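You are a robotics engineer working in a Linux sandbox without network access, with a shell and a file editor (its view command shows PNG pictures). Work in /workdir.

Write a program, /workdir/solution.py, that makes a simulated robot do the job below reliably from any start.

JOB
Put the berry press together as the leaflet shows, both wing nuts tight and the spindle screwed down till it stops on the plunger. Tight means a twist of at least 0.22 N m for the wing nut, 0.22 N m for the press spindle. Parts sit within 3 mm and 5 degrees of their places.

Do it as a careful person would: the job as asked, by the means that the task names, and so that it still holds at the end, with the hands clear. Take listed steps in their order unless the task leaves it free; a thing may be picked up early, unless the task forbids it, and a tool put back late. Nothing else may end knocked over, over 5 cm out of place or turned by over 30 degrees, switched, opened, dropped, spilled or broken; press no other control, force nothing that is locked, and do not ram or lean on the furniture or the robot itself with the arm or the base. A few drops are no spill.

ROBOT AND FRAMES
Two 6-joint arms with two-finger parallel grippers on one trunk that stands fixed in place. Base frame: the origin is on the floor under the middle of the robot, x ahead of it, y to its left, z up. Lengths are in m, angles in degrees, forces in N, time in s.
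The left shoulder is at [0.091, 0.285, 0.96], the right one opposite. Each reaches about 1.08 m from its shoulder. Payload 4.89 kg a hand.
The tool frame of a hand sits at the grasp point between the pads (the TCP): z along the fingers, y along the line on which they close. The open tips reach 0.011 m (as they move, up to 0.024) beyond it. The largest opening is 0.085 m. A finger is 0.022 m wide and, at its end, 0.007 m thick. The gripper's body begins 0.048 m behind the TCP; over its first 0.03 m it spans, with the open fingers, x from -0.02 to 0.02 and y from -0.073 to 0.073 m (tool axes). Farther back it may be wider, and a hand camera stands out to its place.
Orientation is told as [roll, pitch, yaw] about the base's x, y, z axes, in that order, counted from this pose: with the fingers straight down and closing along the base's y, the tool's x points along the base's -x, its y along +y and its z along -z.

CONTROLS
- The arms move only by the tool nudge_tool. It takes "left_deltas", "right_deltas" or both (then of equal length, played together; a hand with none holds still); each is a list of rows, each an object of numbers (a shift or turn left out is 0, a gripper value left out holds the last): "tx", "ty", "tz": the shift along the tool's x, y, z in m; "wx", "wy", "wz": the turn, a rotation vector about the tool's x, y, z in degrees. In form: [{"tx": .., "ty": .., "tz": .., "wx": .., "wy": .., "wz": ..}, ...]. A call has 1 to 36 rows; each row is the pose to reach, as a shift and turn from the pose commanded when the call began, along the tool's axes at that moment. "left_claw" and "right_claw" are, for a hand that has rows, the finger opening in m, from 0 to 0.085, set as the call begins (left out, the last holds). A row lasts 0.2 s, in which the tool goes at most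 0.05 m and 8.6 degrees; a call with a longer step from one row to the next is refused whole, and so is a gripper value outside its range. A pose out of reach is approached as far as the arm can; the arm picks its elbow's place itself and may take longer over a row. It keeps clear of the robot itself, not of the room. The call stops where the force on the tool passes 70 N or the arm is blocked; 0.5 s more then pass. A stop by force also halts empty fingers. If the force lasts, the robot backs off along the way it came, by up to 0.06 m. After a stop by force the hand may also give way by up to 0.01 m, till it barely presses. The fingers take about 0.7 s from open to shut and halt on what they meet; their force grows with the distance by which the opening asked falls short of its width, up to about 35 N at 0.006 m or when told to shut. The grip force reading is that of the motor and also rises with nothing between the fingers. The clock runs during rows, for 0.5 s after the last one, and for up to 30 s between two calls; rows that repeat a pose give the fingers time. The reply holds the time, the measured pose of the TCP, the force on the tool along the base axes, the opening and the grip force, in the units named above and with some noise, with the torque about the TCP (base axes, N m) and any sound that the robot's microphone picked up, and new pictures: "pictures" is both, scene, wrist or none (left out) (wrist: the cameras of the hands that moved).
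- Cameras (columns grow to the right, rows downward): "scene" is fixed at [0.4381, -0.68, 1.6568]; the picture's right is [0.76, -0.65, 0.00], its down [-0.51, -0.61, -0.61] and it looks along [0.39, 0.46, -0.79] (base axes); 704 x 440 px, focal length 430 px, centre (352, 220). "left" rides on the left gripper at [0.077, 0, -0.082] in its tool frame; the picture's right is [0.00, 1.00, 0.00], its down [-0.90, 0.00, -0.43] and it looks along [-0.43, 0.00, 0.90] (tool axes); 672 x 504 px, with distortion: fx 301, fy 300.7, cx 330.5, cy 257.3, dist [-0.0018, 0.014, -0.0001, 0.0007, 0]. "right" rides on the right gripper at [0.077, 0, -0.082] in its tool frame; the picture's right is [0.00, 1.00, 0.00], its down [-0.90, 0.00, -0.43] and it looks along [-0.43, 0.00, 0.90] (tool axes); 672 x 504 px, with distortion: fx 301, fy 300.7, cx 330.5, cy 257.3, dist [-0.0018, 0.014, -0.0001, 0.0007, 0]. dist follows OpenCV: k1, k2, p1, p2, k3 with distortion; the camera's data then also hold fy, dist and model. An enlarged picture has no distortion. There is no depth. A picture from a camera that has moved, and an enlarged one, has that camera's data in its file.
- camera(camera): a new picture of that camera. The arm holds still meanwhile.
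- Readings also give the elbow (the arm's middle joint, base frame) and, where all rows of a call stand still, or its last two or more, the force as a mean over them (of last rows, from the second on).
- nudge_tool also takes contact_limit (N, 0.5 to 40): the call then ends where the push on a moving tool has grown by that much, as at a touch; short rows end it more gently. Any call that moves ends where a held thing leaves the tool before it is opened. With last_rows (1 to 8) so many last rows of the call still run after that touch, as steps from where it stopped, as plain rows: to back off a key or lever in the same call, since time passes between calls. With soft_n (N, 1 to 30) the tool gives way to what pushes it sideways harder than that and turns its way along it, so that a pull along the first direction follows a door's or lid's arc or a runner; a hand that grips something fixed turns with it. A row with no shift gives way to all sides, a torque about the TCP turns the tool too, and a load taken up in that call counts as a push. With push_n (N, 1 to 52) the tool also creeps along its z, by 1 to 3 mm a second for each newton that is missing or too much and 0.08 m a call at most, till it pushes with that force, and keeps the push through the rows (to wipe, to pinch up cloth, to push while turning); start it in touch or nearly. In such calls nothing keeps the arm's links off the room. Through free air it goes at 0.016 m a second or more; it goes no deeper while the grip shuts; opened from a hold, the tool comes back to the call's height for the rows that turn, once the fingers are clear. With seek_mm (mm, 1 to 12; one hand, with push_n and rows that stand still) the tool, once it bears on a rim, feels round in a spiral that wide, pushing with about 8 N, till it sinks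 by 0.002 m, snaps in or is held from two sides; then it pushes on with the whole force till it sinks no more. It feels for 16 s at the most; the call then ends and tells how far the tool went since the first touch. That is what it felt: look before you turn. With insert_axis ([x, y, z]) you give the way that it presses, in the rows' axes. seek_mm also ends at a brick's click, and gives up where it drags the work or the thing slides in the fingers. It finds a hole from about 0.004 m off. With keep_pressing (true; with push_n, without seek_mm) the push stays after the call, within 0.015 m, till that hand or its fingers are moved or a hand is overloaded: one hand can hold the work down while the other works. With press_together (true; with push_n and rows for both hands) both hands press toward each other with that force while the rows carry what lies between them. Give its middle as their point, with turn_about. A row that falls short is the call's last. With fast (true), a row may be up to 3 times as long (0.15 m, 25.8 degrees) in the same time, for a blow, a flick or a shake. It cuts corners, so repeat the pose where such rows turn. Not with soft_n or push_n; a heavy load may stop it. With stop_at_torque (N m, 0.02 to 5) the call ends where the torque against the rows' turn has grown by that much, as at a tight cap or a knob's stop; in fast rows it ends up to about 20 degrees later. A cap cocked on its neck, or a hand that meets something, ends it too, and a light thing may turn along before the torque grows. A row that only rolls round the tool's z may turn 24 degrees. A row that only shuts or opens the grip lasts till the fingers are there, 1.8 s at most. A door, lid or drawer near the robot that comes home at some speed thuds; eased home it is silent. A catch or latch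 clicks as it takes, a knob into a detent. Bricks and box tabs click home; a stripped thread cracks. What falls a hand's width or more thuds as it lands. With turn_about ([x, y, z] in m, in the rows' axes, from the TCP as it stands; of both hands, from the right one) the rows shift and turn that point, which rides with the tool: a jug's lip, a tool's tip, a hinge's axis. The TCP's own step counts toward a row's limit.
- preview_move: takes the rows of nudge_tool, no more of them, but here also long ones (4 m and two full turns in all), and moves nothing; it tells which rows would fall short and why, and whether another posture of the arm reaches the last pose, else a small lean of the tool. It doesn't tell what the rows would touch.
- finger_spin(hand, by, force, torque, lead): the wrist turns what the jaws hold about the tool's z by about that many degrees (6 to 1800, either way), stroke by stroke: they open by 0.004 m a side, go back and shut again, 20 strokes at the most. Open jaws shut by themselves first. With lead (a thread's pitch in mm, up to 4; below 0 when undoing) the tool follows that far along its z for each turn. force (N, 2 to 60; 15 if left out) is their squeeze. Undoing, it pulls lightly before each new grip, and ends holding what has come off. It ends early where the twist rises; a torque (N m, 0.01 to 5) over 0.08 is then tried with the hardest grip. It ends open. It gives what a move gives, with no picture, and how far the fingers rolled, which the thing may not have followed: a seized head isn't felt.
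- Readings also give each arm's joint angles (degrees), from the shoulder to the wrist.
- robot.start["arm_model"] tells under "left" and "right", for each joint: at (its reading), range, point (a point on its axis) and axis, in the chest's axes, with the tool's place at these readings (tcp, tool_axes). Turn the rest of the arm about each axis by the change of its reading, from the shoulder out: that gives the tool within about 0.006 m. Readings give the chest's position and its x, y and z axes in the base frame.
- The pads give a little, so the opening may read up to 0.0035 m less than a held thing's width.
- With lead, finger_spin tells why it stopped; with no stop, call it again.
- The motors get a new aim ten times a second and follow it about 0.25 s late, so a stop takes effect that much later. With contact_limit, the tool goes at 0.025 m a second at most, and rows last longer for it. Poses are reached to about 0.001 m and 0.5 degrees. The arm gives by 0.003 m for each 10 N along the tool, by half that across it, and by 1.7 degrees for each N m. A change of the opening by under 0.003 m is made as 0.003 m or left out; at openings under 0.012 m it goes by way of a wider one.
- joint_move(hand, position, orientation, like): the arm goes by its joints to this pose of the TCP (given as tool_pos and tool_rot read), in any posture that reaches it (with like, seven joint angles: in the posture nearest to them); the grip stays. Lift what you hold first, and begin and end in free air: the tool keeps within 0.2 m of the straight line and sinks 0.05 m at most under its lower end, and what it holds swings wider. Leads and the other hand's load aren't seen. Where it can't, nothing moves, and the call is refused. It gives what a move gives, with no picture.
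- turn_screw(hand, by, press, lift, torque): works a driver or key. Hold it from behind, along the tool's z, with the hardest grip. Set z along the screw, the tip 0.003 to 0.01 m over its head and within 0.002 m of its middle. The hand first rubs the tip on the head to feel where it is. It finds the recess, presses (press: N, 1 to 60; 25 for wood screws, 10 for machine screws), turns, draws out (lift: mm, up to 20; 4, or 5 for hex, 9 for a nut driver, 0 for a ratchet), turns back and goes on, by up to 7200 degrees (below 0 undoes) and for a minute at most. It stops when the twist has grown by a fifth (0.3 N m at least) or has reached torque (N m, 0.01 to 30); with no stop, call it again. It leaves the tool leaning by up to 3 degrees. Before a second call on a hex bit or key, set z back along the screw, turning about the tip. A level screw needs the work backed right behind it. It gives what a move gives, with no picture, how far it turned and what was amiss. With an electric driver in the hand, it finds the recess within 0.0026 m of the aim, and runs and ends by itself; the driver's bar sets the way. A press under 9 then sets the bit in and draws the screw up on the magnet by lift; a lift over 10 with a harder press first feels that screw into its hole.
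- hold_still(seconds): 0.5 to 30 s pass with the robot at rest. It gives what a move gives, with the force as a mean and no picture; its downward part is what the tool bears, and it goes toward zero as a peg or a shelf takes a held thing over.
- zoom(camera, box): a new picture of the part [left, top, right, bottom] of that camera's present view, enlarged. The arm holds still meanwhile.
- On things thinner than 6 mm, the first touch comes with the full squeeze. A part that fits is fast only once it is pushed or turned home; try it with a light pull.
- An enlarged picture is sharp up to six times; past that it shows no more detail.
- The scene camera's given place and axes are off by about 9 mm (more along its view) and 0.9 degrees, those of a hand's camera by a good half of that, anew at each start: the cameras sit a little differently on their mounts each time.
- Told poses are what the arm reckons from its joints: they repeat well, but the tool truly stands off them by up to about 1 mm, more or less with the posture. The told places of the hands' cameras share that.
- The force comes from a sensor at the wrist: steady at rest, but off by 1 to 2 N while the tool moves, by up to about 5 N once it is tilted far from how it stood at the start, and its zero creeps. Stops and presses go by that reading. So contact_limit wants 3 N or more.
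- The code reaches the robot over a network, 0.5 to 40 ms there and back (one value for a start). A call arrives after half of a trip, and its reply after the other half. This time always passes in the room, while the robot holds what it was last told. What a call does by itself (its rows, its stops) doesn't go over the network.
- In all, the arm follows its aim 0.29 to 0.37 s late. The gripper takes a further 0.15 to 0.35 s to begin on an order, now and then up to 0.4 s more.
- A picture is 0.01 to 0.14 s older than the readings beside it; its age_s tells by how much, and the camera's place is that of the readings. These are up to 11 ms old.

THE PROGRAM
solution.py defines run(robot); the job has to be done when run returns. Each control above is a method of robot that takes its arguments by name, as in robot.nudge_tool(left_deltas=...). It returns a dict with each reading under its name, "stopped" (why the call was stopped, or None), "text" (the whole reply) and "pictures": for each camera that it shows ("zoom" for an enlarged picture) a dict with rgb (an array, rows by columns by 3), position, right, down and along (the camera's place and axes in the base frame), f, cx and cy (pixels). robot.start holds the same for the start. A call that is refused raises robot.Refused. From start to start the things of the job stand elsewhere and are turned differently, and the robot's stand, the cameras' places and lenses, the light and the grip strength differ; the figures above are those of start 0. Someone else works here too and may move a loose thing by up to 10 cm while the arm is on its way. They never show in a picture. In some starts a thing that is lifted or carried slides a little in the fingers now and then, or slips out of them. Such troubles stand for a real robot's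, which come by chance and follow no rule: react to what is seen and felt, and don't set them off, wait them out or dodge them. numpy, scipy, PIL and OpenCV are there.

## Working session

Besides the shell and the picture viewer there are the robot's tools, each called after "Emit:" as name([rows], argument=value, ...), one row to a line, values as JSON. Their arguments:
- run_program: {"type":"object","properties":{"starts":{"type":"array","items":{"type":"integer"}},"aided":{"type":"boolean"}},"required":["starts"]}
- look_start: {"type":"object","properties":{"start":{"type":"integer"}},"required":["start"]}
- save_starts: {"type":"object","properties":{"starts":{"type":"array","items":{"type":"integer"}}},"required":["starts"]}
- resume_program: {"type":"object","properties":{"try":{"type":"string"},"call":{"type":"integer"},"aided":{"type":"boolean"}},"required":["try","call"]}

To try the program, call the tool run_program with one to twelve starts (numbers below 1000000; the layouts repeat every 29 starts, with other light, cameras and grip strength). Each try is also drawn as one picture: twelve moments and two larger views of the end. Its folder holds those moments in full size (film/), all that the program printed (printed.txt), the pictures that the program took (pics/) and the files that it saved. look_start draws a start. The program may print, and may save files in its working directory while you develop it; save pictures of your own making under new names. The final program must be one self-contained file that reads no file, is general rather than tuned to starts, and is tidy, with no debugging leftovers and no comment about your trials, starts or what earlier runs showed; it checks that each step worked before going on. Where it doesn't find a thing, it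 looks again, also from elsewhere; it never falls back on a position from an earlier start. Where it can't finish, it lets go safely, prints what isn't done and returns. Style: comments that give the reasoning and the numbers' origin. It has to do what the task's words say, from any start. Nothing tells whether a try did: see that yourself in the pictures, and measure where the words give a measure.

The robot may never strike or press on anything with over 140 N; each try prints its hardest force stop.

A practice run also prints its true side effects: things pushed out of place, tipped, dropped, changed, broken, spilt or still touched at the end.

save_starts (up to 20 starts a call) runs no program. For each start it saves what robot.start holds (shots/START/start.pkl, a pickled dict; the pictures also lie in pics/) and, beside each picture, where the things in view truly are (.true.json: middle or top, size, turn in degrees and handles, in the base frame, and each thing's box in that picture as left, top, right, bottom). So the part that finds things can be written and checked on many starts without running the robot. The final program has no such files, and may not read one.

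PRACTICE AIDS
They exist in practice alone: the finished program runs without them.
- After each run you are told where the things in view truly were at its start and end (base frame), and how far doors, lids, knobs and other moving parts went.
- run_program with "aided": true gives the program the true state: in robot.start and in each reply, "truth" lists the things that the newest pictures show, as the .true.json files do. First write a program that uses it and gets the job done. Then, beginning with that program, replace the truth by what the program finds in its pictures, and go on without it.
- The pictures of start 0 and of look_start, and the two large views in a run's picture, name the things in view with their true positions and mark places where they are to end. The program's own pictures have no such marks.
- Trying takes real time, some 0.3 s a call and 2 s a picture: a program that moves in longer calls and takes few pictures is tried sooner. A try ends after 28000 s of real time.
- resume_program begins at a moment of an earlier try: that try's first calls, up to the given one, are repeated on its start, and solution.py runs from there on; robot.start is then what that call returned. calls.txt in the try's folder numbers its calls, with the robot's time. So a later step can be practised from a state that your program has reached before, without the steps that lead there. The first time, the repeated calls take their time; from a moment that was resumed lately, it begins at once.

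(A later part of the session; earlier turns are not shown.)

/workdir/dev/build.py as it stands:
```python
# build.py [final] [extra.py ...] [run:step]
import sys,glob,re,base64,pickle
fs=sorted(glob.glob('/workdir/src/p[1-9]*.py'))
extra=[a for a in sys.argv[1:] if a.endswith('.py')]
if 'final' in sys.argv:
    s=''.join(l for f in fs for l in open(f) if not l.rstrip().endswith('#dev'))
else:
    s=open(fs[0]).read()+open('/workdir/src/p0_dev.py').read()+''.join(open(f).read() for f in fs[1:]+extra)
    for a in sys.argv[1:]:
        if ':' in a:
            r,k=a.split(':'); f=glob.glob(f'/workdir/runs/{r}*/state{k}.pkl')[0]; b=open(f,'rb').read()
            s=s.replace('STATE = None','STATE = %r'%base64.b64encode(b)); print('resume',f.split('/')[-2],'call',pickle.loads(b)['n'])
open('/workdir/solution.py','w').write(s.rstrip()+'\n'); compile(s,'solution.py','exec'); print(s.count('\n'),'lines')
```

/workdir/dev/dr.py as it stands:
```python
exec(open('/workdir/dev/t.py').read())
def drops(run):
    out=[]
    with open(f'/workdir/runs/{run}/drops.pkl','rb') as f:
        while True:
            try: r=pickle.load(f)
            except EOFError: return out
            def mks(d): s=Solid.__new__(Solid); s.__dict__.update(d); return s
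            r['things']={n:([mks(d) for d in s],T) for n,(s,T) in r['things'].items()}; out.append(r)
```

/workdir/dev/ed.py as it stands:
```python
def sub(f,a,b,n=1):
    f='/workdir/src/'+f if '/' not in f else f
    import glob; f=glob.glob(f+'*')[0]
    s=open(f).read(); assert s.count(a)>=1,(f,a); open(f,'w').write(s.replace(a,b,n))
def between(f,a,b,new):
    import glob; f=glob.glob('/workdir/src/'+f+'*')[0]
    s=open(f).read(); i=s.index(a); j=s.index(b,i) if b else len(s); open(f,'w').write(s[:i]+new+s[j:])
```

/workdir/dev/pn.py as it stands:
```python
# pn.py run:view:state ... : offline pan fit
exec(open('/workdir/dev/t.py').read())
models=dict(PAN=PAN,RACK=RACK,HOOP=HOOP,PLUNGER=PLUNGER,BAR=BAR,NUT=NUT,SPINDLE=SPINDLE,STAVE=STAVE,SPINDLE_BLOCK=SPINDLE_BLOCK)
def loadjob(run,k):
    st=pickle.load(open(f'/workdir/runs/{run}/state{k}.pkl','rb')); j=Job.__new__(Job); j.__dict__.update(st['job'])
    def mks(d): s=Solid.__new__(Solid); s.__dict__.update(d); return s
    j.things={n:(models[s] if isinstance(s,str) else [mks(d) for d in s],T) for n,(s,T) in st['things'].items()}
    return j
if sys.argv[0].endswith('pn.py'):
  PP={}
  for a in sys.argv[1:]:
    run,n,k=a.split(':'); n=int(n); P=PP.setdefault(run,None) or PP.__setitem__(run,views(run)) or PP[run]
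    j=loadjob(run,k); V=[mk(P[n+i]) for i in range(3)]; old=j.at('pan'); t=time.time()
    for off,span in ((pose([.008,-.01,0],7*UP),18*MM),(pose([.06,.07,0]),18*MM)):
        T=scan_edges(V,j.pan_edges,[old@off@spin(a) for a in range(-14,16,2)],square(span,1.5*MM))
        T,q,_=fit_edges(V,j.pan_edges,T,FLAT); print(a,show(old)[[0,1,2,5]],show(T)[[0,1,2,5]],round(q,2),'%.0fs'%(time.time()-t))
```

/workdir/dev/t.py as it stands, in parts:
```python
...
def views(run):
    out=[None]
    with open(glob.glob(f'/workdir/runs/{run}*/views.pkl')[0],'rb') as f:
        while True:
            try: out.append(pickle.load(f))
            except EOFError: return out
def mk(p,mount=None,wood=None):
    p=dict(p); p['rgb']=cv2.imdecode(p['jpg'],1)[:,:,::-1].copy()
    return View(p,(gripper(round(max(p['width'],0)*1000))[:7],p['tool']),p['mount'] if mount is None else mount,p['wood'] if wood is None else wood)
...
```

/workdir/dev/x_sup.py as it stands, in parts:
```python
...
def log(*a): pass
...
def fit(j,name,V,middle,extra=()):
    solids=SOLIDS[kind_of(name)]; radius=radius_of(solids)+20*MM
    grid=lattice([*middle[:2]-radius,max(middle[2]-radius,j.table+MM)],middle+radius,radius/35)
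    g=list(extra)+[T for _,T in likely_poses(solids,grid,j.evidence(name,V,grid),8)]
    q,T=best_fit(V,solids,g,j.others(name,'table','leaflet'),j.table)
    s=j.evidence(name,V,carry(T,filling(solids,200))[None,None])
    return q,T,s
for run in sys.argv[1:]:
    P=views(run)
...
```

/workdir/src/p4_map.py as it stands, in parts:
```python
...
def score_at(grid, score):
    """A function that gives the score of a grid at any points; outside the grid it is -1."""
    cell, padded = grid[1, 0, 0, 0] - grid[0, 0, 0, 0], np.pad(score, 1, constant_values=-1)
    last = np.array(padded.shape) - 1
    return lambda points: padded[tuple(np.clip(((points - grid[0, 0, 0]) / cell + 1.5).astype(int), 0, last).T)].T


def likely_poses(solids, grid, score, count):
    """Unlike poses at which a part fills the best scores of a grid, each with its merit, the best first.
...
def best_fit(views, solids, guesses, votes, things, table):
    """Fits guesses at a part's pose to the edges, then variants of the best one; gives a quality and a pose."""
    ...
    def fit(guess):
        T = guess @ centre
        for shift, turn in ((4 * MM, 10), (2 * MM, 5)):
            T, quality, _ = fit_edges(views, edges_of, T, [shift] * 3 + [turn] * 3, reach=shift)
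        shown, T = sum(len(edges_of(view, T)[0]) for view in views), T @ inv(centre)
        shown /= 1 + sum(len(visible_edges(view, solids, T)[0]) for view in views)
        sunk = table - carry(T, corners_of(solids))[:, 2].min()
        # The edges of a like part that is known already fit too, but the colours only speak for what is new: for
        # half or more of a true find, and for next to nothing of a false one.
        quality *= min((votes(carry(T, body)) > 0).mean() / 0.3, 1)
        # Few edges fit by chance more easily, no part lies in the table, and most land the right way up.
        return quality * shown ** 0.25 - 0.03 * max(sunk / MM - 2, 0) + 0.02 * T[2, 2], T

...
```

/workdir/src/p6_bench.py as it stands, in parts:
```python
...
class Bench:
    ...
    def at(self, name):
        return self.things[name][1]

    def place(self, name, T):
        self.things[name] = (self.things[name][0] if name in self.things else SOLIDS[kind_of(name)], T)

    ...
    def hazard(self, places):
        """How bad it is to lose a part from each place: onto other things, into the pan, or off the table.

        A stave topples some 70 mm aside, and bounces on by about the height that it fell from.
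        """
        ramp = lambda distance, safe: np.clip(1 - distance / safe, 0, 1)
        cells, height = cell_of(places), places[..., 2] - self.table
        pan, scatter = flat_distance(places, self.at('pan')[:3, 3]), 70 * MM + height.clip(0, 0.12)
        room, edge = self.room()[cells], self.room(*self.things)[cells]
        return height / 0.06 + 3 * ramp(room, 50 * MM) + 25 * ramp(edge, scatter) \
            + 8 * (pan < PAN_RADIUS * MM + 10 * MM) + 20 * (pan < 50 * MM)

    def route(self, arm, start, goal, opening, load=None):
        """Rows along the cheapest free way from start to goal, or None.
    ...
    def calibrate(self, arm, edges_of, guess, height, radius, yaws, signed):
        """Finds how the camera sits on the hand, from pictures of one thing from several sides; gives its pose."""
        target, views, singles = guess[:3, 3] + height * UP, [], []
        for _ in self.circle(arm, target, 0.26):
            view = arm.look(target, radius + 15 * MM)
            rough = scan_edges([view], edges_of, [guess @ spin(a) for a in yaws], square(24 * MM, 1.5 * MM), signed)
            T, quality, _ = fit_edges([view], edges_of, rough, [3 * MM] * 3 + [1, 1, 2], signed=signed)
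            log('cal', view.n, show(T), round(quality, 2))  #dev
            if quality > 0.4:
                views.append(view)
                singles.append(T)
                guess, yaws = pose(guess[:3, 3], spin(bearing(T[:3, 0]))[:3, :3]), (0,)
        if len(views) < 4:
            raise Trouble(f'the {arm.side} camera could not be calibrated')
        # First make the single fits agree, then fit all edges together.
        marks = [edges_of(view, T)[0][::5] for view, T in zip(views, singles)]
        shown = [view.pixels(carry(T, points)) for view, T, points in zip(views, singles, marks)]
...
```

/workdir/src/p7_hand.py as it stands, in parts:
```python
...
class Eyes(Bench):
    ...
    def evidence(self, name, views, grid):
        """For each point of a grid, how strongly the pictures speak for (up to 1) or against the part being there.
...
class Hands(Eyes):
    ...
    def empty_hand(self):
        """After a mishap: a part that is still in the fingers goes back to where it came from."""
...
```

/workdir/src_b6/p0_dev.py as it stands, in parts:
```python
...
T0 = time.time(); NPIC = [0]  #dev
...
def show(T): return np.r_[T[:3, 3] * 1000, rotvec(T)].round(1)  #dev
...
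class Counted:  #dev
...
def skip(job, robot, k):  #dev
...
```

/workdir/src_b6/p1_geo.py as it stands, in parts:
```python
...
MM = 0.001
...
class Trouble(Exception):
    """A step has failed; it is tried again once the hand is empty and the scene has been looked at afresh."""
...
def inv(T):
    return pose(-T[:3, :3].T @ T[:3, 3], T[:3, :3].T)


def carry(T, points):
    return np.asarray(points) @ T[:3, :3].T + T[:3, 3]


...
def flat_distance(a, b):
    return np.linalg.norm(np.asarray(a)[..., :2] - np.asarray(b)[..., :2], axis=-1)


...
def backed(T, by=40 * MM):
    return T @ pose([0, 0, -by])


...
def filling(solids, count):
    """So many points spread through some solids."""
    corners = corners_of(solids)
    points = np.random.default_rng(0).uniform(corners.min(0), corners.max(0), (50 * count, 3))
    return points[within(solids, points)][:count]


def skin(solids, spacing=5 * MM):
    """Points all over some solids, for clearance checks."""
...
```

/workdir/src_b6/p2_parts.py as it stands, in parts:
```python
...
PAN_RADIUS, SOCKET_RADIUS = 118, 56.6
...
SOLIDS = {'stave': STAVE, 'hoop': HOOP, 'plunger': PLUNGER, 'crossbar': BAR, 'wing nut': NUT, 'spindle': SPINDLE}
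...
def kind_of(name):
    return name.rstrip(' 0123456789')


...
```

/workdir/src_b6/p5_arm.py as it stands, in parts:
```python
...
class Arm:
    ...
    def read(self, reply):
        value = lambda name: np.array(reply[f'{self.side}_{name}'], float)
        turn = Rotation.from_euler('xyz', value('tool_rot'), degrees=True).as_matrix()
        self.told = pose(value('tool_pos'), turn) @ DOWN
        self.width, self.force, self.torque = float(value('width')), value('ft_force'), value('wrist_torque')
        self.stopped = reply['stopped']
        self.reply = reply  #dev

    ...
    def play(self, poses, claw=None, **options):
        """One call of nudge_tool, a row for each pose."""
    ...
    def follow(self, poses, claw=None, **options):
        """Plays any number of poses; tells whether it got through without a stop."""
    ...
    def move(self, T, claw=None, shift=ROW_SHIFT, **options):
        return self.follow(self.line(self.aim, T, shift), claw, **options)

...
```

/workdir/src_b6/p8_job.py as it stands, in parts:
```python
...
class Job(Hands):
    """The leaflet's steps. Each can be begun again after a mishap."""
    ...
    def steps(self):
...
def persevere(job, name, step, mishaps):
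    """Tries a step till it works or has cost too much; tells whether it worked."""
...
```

View /workdir/v/a.png

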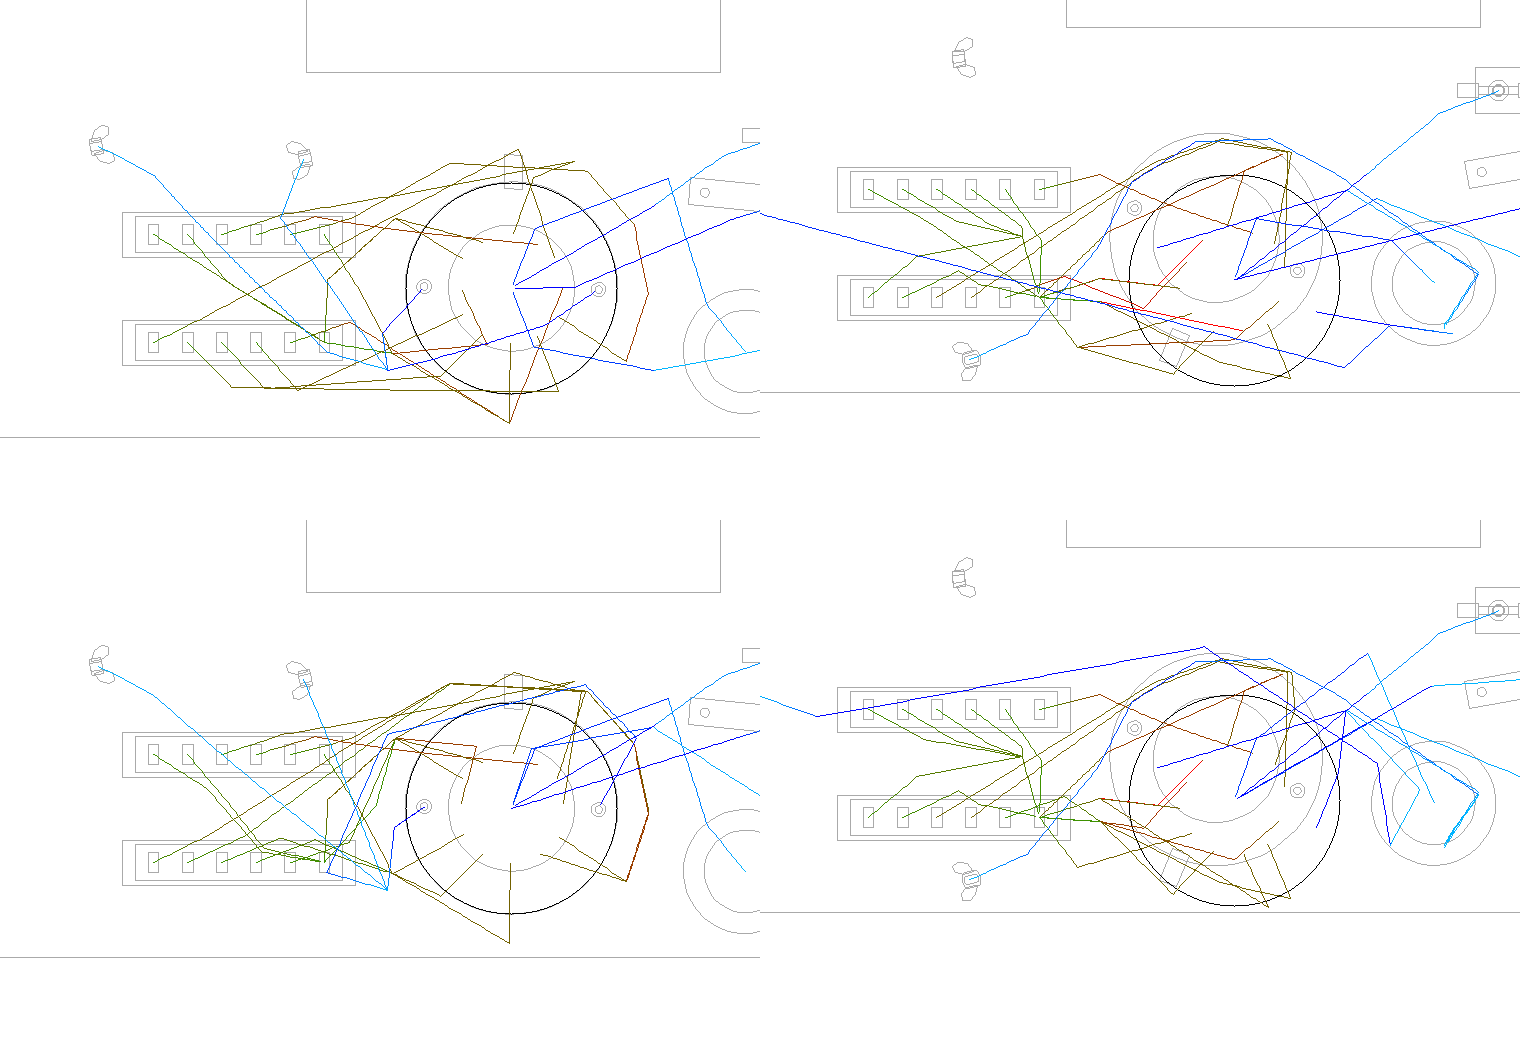

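```bash
cd /workdir; cat > /tmp/e.py <<'E'
exec(open('/workdir/dev/ed.py').read())
sub('p6',"+ 8 * (pan < PAN_RADIUS * MM + 10 * MM) + 20 * (pan < 50 * MM)","+ 13 * (pan < PAN_RADIUS * MM + 10 * MM) + 15 * (pan < 50 * MM)")
sub('p6','''        A stave topples some 70 mm aside, and bounces on by about the height that it fell from.
''','''        A unit is about a 2 % risk that the part can't be picked up again. A stave topples some 70 mm aside, and
        bounces on by about the height that it fell from.
''')
sub('/workdir/dev/x_sup.py','''    g=list(extra)+[T for _,T in likely_poses(solids,grid,j.evidence(name,V,grid),8)]
    q,T=best_fit(V,solids,g,j.others''','''    sc=j.evidence(name,V,grid); g=list(extra)+[T for _,T in likely_poses(solids,grid,sc,16)]
    q,T=best_fit(V,solids,g,score_at(grid,sc),j.others''')
sub('/workdir/dev/x_sup.py','for run in sys.argv[1:]:',"for run in sys.argv[1:] if sys.argv[0].endswith('x_sup.py') else ():")
E
python /tmp/e.py
cat > dev/x_sup2.py <<'E'
exec(open('/workdir/dev/x_sup.py').read())
exec(open('/workdir/dev/pn.py').read().split('\n',2)[2])
for run,k,name,n,c,m in [('035_start71',16,'wing nut 0',135,6,(878.4,368.4,752.1)),('035_start71',16,'wing nut 0',151,6,(669.7,-250.2,746.3)),('035_start71',17,'wing nut 1',186,6,(1059.5,158,752.3)),('035_start71',17,'wing nut 1',215,6,(672,-249.5,746.9)),('032_start54',17,'wing nut 1',169,6,(1049.6,130.1,748.9)),('032_start42',16,'wing nut 0',150,6,(674.4,-342.3,768.4))]:
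    j=loadjob(run,k); P=views(run); V=[mk(P[n+i]) for i in range(c)]
    q,T,s=fit(j,name,V,np.array(m)*MM); print(run,n,'q %.2f sup %.2f pos %.2f'%(q,s.mean(),(s>0).mean()),show(T),flush=True)
# a nut on its post, the spindle in its boss
for run in ('035_start71','035_start50'):
    P=views(run); L=open(f'/workdir/runs/{run}/log.txt').read().split('\n')
    for k,name in ((17,None),(19,'spindle')):
        j=loadjob(run,k); name=name or [d for d in j.done if 'nut' in d][0]; T=j.at(name); i=next(i for i,l in enumerate(L) if l.startswith(f'STEP {k}'))
        ns=[int(l.split(name)[1].split()[0]) for l in L[:i] if l.startswith('refit '+name)][-2:]; V=[mk(P[n]) for n in ns]
        s=j.evidence(name,V,carry(T,filling(SOLIDS[kind_of(name)],200))[None,None]); print(run,name,ns,'sup %.2f pos %.2f'%(s.mean(),(s>0).mean()),flush=True)
E
export OMP_NUM_THREADS=1; timeout 560 python dev/x_sup.py 027_start3 027_start11 > /tmp/a1 2>&1 & (timeout 300 python dev/x_sup2.py; timeout 260 python dev/x_sup.py 027_start4) > /tmp/a2 2>&1; wait; cat /tmp/a1 /tmp/a2 | grep -v "no truth"
```

```text
027_start3 2 stave 4 6 q 0.84 sup 0.80 pos 0.95 off 2 r_pan 87 z 89 tilt 1 fell 1 from 79 16s
   NEG 3 q 0.02 sup -0.54 pos 0.00
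   NEG 5 q 0.02 sup -0.77 pos 0.01
   NEG 8 q 0.02 sup -0.73 pos 0.00
   NEG 10 q 0.02 sup -0.84 pos 0.00
027_start3 3 stave 6 6 q 0.83 sup 0.75 pos 0.98 off 1 r_pan 142 z 49 tilt 0 fell 1 from 70 14s
027_start3 4 stave 5 6 q 0.81 sup 0.76 pos 0.99 off 2 r_pan 276 z 37 tilt 90 fell 29 from 29 12s
027_start3 5 stave 7 6 q 0.63 sup 0.50 pos 0.94 off 3 r_pan 94 z 50 tilt 90 fell 63 from 69 15s
027_start3 7 plunger 6 q 0.52 sup 0.06 pos 0.46 off 1 r_pan 328 z 31 tilt 103 fell 98 from 140 22s
027_start3 8 hoop 6 q 0.89 sup 0.79 pos 0.95 off 1 r_pan 138 z 45 tilt 35 fell 18 from 126 24s
027_start3 9 crossbar 6 q 0.71 sup 0.67 pos 0.86 off 2 r_pan 241 z 12 tilt 1 fell 69 from 165 18s
027_start11 2 stave 4 6 q 0.96 sup 0.88 pos 1.00 off 1 r_pan 91 z 90 tilt 0 fell 1 from 61 17s
   NEG 3 q 0.21 sup -0.54 pos 0.10
   NEG 5 q 0.11 sup -0.70 pos 0.05
   NEG 8 q 0.02 sup -0.17 pos 0.00
   NEG 10 q 0.02 sup -0.06 pos 0.00
027_start11 3 stave 6 6 q 0.81 sup 0.49 pos 0.92 off 1 r_pan 150 z 40 tilt 47 fell 39 from 29 14s
027_start11 4 stave 5 6 q 0.83 sup 1.00 pos 1.00 off 0 r_pan 244 z 6 tilt 90 fell 55 from 59 13s
027_start11 5 stave 7 6 q 0.65 sup 0.62 pos 1.00 off 2 r_pan 85 z 46 tilt 90 fell 68 from 71 13s
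027_start11 7 plunger 6 q 0.75 sup 0.66 pos 0.88 off 2 r_pan 294 z 66 tilt 12 fell 7 from 36 14s
027_start11 8 crossbar 6 q 0.72 sup 0.30 pos 0.82 off 1 r_pan 260 z 19 tilt 28 fell 7 from 59 21s
035_start71 135 q 0.58 sup 0.81 pos 1.00 [879.32 367.03 747.7   14.97 105.42  98.97]
035_start71 151 q 0.59 sup 0.21 pos 0.62 [ 670.46 -250.46  740.25    0.47    0.38   59.27]
035_start71 186 q 0.61 sup 0.67 pos 0.89 [1055.3   158.81  748.16   90.37   12.44   38.57]
035_start71 215 q 0.52 sup 0.32 pos 0.72 [ 670.68 -250.74  740.64   -0.36    0.01  -90.18]
032_start54 169 q 0.63 sup 0.79 pos 0.96 [1049.72  129.35  748.89  -57.9   -76.74   56.18]
032_start42 150 q 0.66 sup 0.16 pos 0.62 [ 674.53 -342.11  763.26 -179.73   -5.26   -0.01]
035_start71 wing nut 0 [172, 173] sup -0.08 pos 0.36
035_start71 spindle [253, 254] sup -0.12 pos 0.15
035_start50 wing nut 0 [146, 147] sup 0.00 pos 0.45
035_start50 spindle [195, 196] sup -0.05 pos 0.28
027_start4 2 stave 6 6 q 0.66 sup 0.65 pos 0.89 off 2 r_pan 216 z 6 tilt 90 fell 155 from 78 12s
   NEG 3 q 0.02 sup -0.06 pos 0.00
   NEG 5 q 0.02 sup -0.06 pos 0.00
   NEG 8 q 0.02 sup -0.06 pos 0.00
   NEG 10 q 0.02 sup -0.06 pos 0.00
027_start4 3 stave 4 6 q 0.87 sup 0.92 pos 1.00 off 1 r_pan 156 z 11 tilt 90 fell 80 from 73 14s
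027_start4 4 stave 7 6 q 0.96 sup 0.58 pos 0.93 off 0 r_pan 334 z 76 tilt 0 fell 3 from 40 14s
027_start4 5 stave 5 6 q 0.95 sup 0.96 pos 0.97 off 0 r_pan 153 z 35 tilt 51 fell 57 from 77 18s
027_start4 7 hoop 6 q 0.88 sup 0.80 pos 0.96 off 2 r_pan 260 z 7 tilt 0 fell 5 from 129 19s
027_start4 8 crossbar 6 q 0.76 sup 0.55 pos 0.88 off 11 r_pan 237 z 25 tilt 179 fell 50 from 221 12s
```

```bash
cd /workdir; cat > /tmp/e.py <<'E'
exec(open('/workdir/dev/ed.py').read())
sub('p4',"> 0).mean() / 0.3, 1)","> 0).mean() / 0.2, 1)")
sub('p4','''the colours only speak for what is new: for
        # half or more of a true find, and for next to nothing of a false one.''','''the colours only speak for what is new: for
        # a fifth or more of a true find, and for next to nothing of a false one.''')
sub('p7',"round(quality, 2))  #dev\n        return quality, turned_over","round(quality, 2), 'pos %.2f' % (score_at(grid, score)(carry(T, filling(solids, 200))) > 0).mean())  #dev\n        return quality, turned_over")
E
python /tmp/e.py
cat > dev/x_fall.py <<'E'

EFFORT = 10
RNG = np.random.default_rng(0)
class Faller(Job):
    armed = False
    def bring(self, goal):
        if not self.armed: return Job.bring(self, goal)
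        self.armed = False
        arm, name, grip, *_ = self.move
        solids, _ = self.things.pop(name)
        rows = self.route(arm, arm.aim, goal @ self.held, max(arm.width, 0), carry(inv(self.held), skin(solids)))
        if not rows or len(rows) < 5:
            self.place(name, arm.pose @ inv(self.held)); return Job.bring(self, goal)
        k = int(RNG.integers(1, len(rows) - 1))
        if arm.follow(rows[:k]):
            log('FORCED DROP', name, show(rows[k] @ inv(self.held)), 'r_pan %.0f' % (1e3 * flat_distance(rows[k][:3, 3], self.at('pan')[:3, 3])))
            arm.play((rows[k:k + 3] + rows[-1:] * 3)[:3] if k + 3 <= len(rows) else rows[k:], grip.opening + 4 * MM)
            arm.move(backed(arm.aim, 20 * MM))
        self.place(name, arm.pose @ inv(self.held))
        raise Trouble('forced drop')

def run(robot):
    global RNG
    robot = Counted(robot); RNG = np.random.default_rng(int(abs(robot.start['right_tool_pos'][0]) * 1e4))
    job, mishaps = Faller(robot), (Trouble, ValueError, robot.Refused)
    for k, (name, step) in enumerate(job.steps()[:13]):
        if time.time() - T0 > 1500: break
        if skip(job, robot, k): continue
        job.armed = k >= 3; t = time.time(); n = robot.n
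        ok = persevere(job, name, step, mishaps)
        print(name, 'ok' if ok else 'FAILED', robot.n - n, 'calls', '%.0f s' % (time.time() - t))
        if not ok:
            with suppress(*mishaps): job.empty_hand()
            for lost in list(job.fallen): job.things['lost ' + lost + ' x'] = job.things.pop(lost); job.fallen.pop(lost)
E
python dev/build.py dev/x_fall.py
```

```text
2257 lines
```

Emit:
run_program(starts=[2029,2006], aided=true)

```text
start 2029: the program ran to its end; ended at 1504 s after 643 calls; force stops 0; side effects: none; picture: runs/037_start2029/film.png
truly, at the start (base frame, m): press pan middle [0.775, -0.148, 0.846], turned 89.0 degrees; oak stave middle [0.7, 0.25, 0.798], turned -90.0 degrees; oak stave middle [0.7, 0.212, 0.798], turned -90.0 degrees; oak stave middle [0.7, 0.174, 0.798], turned -90.0 degrees; oak stave middle [0.7, 0.136, 0.798], turned -90.0 degrees; oak stave middle [0.7, 0.098, 0.798], turned -90.0 degrees; oak stave middle [0.7, 0.06, 0.798], turned -90.0 degrees; oak stave middle [0.82, 0.25, 0.798], turned -90.0 degrees; oak stave middle [0.82, 0.212, 0.798], turned -90.0 degrees; oak stave middle [0.82, 0.174, 0.798], turned -90.0 degrees; oak stave middle [0.82, 0.136, 0.798], turned -90.0 degrees; oak stave middle [0.82, 0.098, 0.798], turned -90.0 degrees; oak stave middle [0.82, 0.06, 0.798], turned -90.0 degrees; wooden plunger middle [0.721, -0.588, 0.798], turned 113.0 degrees; top hoop middle [0.69, -0.408, 0.747], turned 104.0 degrees; crossbar middle [0.858, -0.459, 0.753], turned -95.0 degrees
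truly, at the end (base frame, m): press pan middle [0.775, -0.148, 0.846], turned 89.0 degrees; oak stave middle [0.7, 0.25, 0.798], turned -90.0 degrees; oak stave middle [0.699, -0.026, 0.751], turned -48.0 degrees; oak stave middle [0.712, -0.118, 0.83], turned -31.0 degrees; oak stave middle [0.733, -0.098, 0.83], turned 119.0 degrees; oak stave middle [0.759, -0.205, 0.83], turned -92.0 degrees; oak stave middle [0.762, -0.091, 0.83], turned -91.0 degrees; oak stave middle [0.82, 0.25, 0.798], turned -90.0 degrees; oak stave middle [0.82, 0.212, 0.798], turned -90.0 degrees; oak stave middle [0.82, 0.174, 0.798], turned -90.0 degrees; oak stave middle [0.82, 0.136, 0.798], turned -90.0 degrees; oak stave middle [0.82, 0.098, 0.798], turned -90.0 degrees; oak stave middle [0.71, -0.175, 0.83], turned 29.0 degrees; wooden plunger middle [0.721, -0.588, 0.798], turned 113.0 degrees; top hoop middle [0.69, -0.408, 0.747], turned 104.0 degrees; crossbar middle [0.858, -0.459, 0.753], turned -95.0 degrees
finding the parts ok 74 calls 182 s
stave 1 ok 18 calls 34 s
stave 2 ok 14 calls 27 s
At stave 3: forced drop.
stave 3 ok 136 calls 383 s
At stave 4: forced drop.
stave 4 ok 58 calls 136 s
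At stave 5: forced drop.
At stave 5: the stave could not be brought to hand.
At stave 5: the stave could not be brought to hand.
At stave 5: the stave could not be brought to hand.
stave 5 FAILED 127 calls 334 s
At stave 6: forced drop.
At stave 6: the stave was not found.
stave 6 ok 216 calls 647 s

start 2006: the program ran to its end; ended at 1363 s after 660 calls; force stops 0; side effects: none; picture: runs/037_start2006/film.png
truly, at the start (base frame, m): press pan middle [0.856, -0.278, 0.846], turned 95.0 degrees; oak stave middle [0.75, 0.15, 0.798], turned -90.0 degrees; oak stave middle [0.75, 0.112, 0.798], turned -90.0 degrees; oak stave middle [0.75, 0.074, 0.798], turned -90.0 degrees; oak stave middle [0.75, 0.036, 0.798], turned -90.0 degrees; oak stave middle [0.75, -0.002, 0.798], turned -90.0 degrees; oak stave middle [0.75, -0.04, 0.798], turned -90.0 degrees; oak stave middle [0.87, 0.15, 0.798], turned -90.0 degrees; oak stave middle [0.87, 0.112, 0.798], turned -90.0 degrees; oak stave middle [0.87, 0.074, 0.798], turned -90.0 degrees; oak stave middle [0.87, 0.036, 0.798], turned -90.0 degrees; oak stave middle [0.87, -0.002, 0.798], turned -90.0 degrees; oak stave middle [0.87, -0.04, 0.798], turned -90.0 degrees; wooden plunger middle [0.723, -0.651, 0.798], turned -105.0 degrees; top hoop middle [0.733, -0.492, 0.747], turned 0.0 degrees; crossbar middle [0.874, -0.632, 0.753], turned 74.0 degrees
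truly, at the end (base frame, m): press pan middle [0.856, -0.278, 0.846], turned 95.0 degrees; oak stave middle [0.794, -0.312, 0.83], turned 33.0 degrees; oak stave middle [0.808, -0.284, 0.803], turned 5.0 degrees; oak stave middle [0.79, -0.255, 0.83], turned 155.0 degrees; oak stave middle [0.809, -0.232, 0.83], turned -55.0 degrees; oak stave middle [0.846, -0.336, 0.83], turned 94.0 degrees; oak stave middle [0.836, -0.222, 0.83], turned -85.0 degrees; oak stave middle [0.87, 0.15, 0.798], turned -90.0 degrees; oak stave middle [0.87, 0.112, 0.798], turned -90.0 degrees; oak stave middle [0.87, 0.074, 0.798], turned -90.0 degrees; oak stave middle [0.87, 0.036, 0.798], turned -90.0 degrees; oak stave middle [0.87, -0.002, 0.798], turned -90.0 degrees; oak stave middle [0.817, -0.331, 0.83], turned -115.0 degrees; wooden plunger middle [0.723, -0.651, 0.798], turned -105.0 degrees; top hoop middle [0.733, -0.492, 0.747], turned 0.0 degrees; crossbar middle [0.874, -0.632, 0.753], turned 74.0 degrees
finding the parts ok 74 calls 172 s
stave 1 ok 16 calls 33 s
stave 2 ok 14 calls 29 s
At stave 3: forced drop.
At stave 3: the stave would not go into its place.
stave 3 ok 181 calls 390 s
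At stave 4: forced drop.
stave 4 ok 77 calls 161 s
At stave 5: forced drop.
At stave 5: the stave could not be brought to hand.
At stave 5: the stave could not be brought to hand.
At stave 5: the stave could not be brought to hand.
stave 5 FAILED 165 calls 510 s
At stave 6: forced drop.
stave 6 ok 73 calls 161 s
At stave 7: forced drop.
stave 7 ok 60 calls 141 s
```

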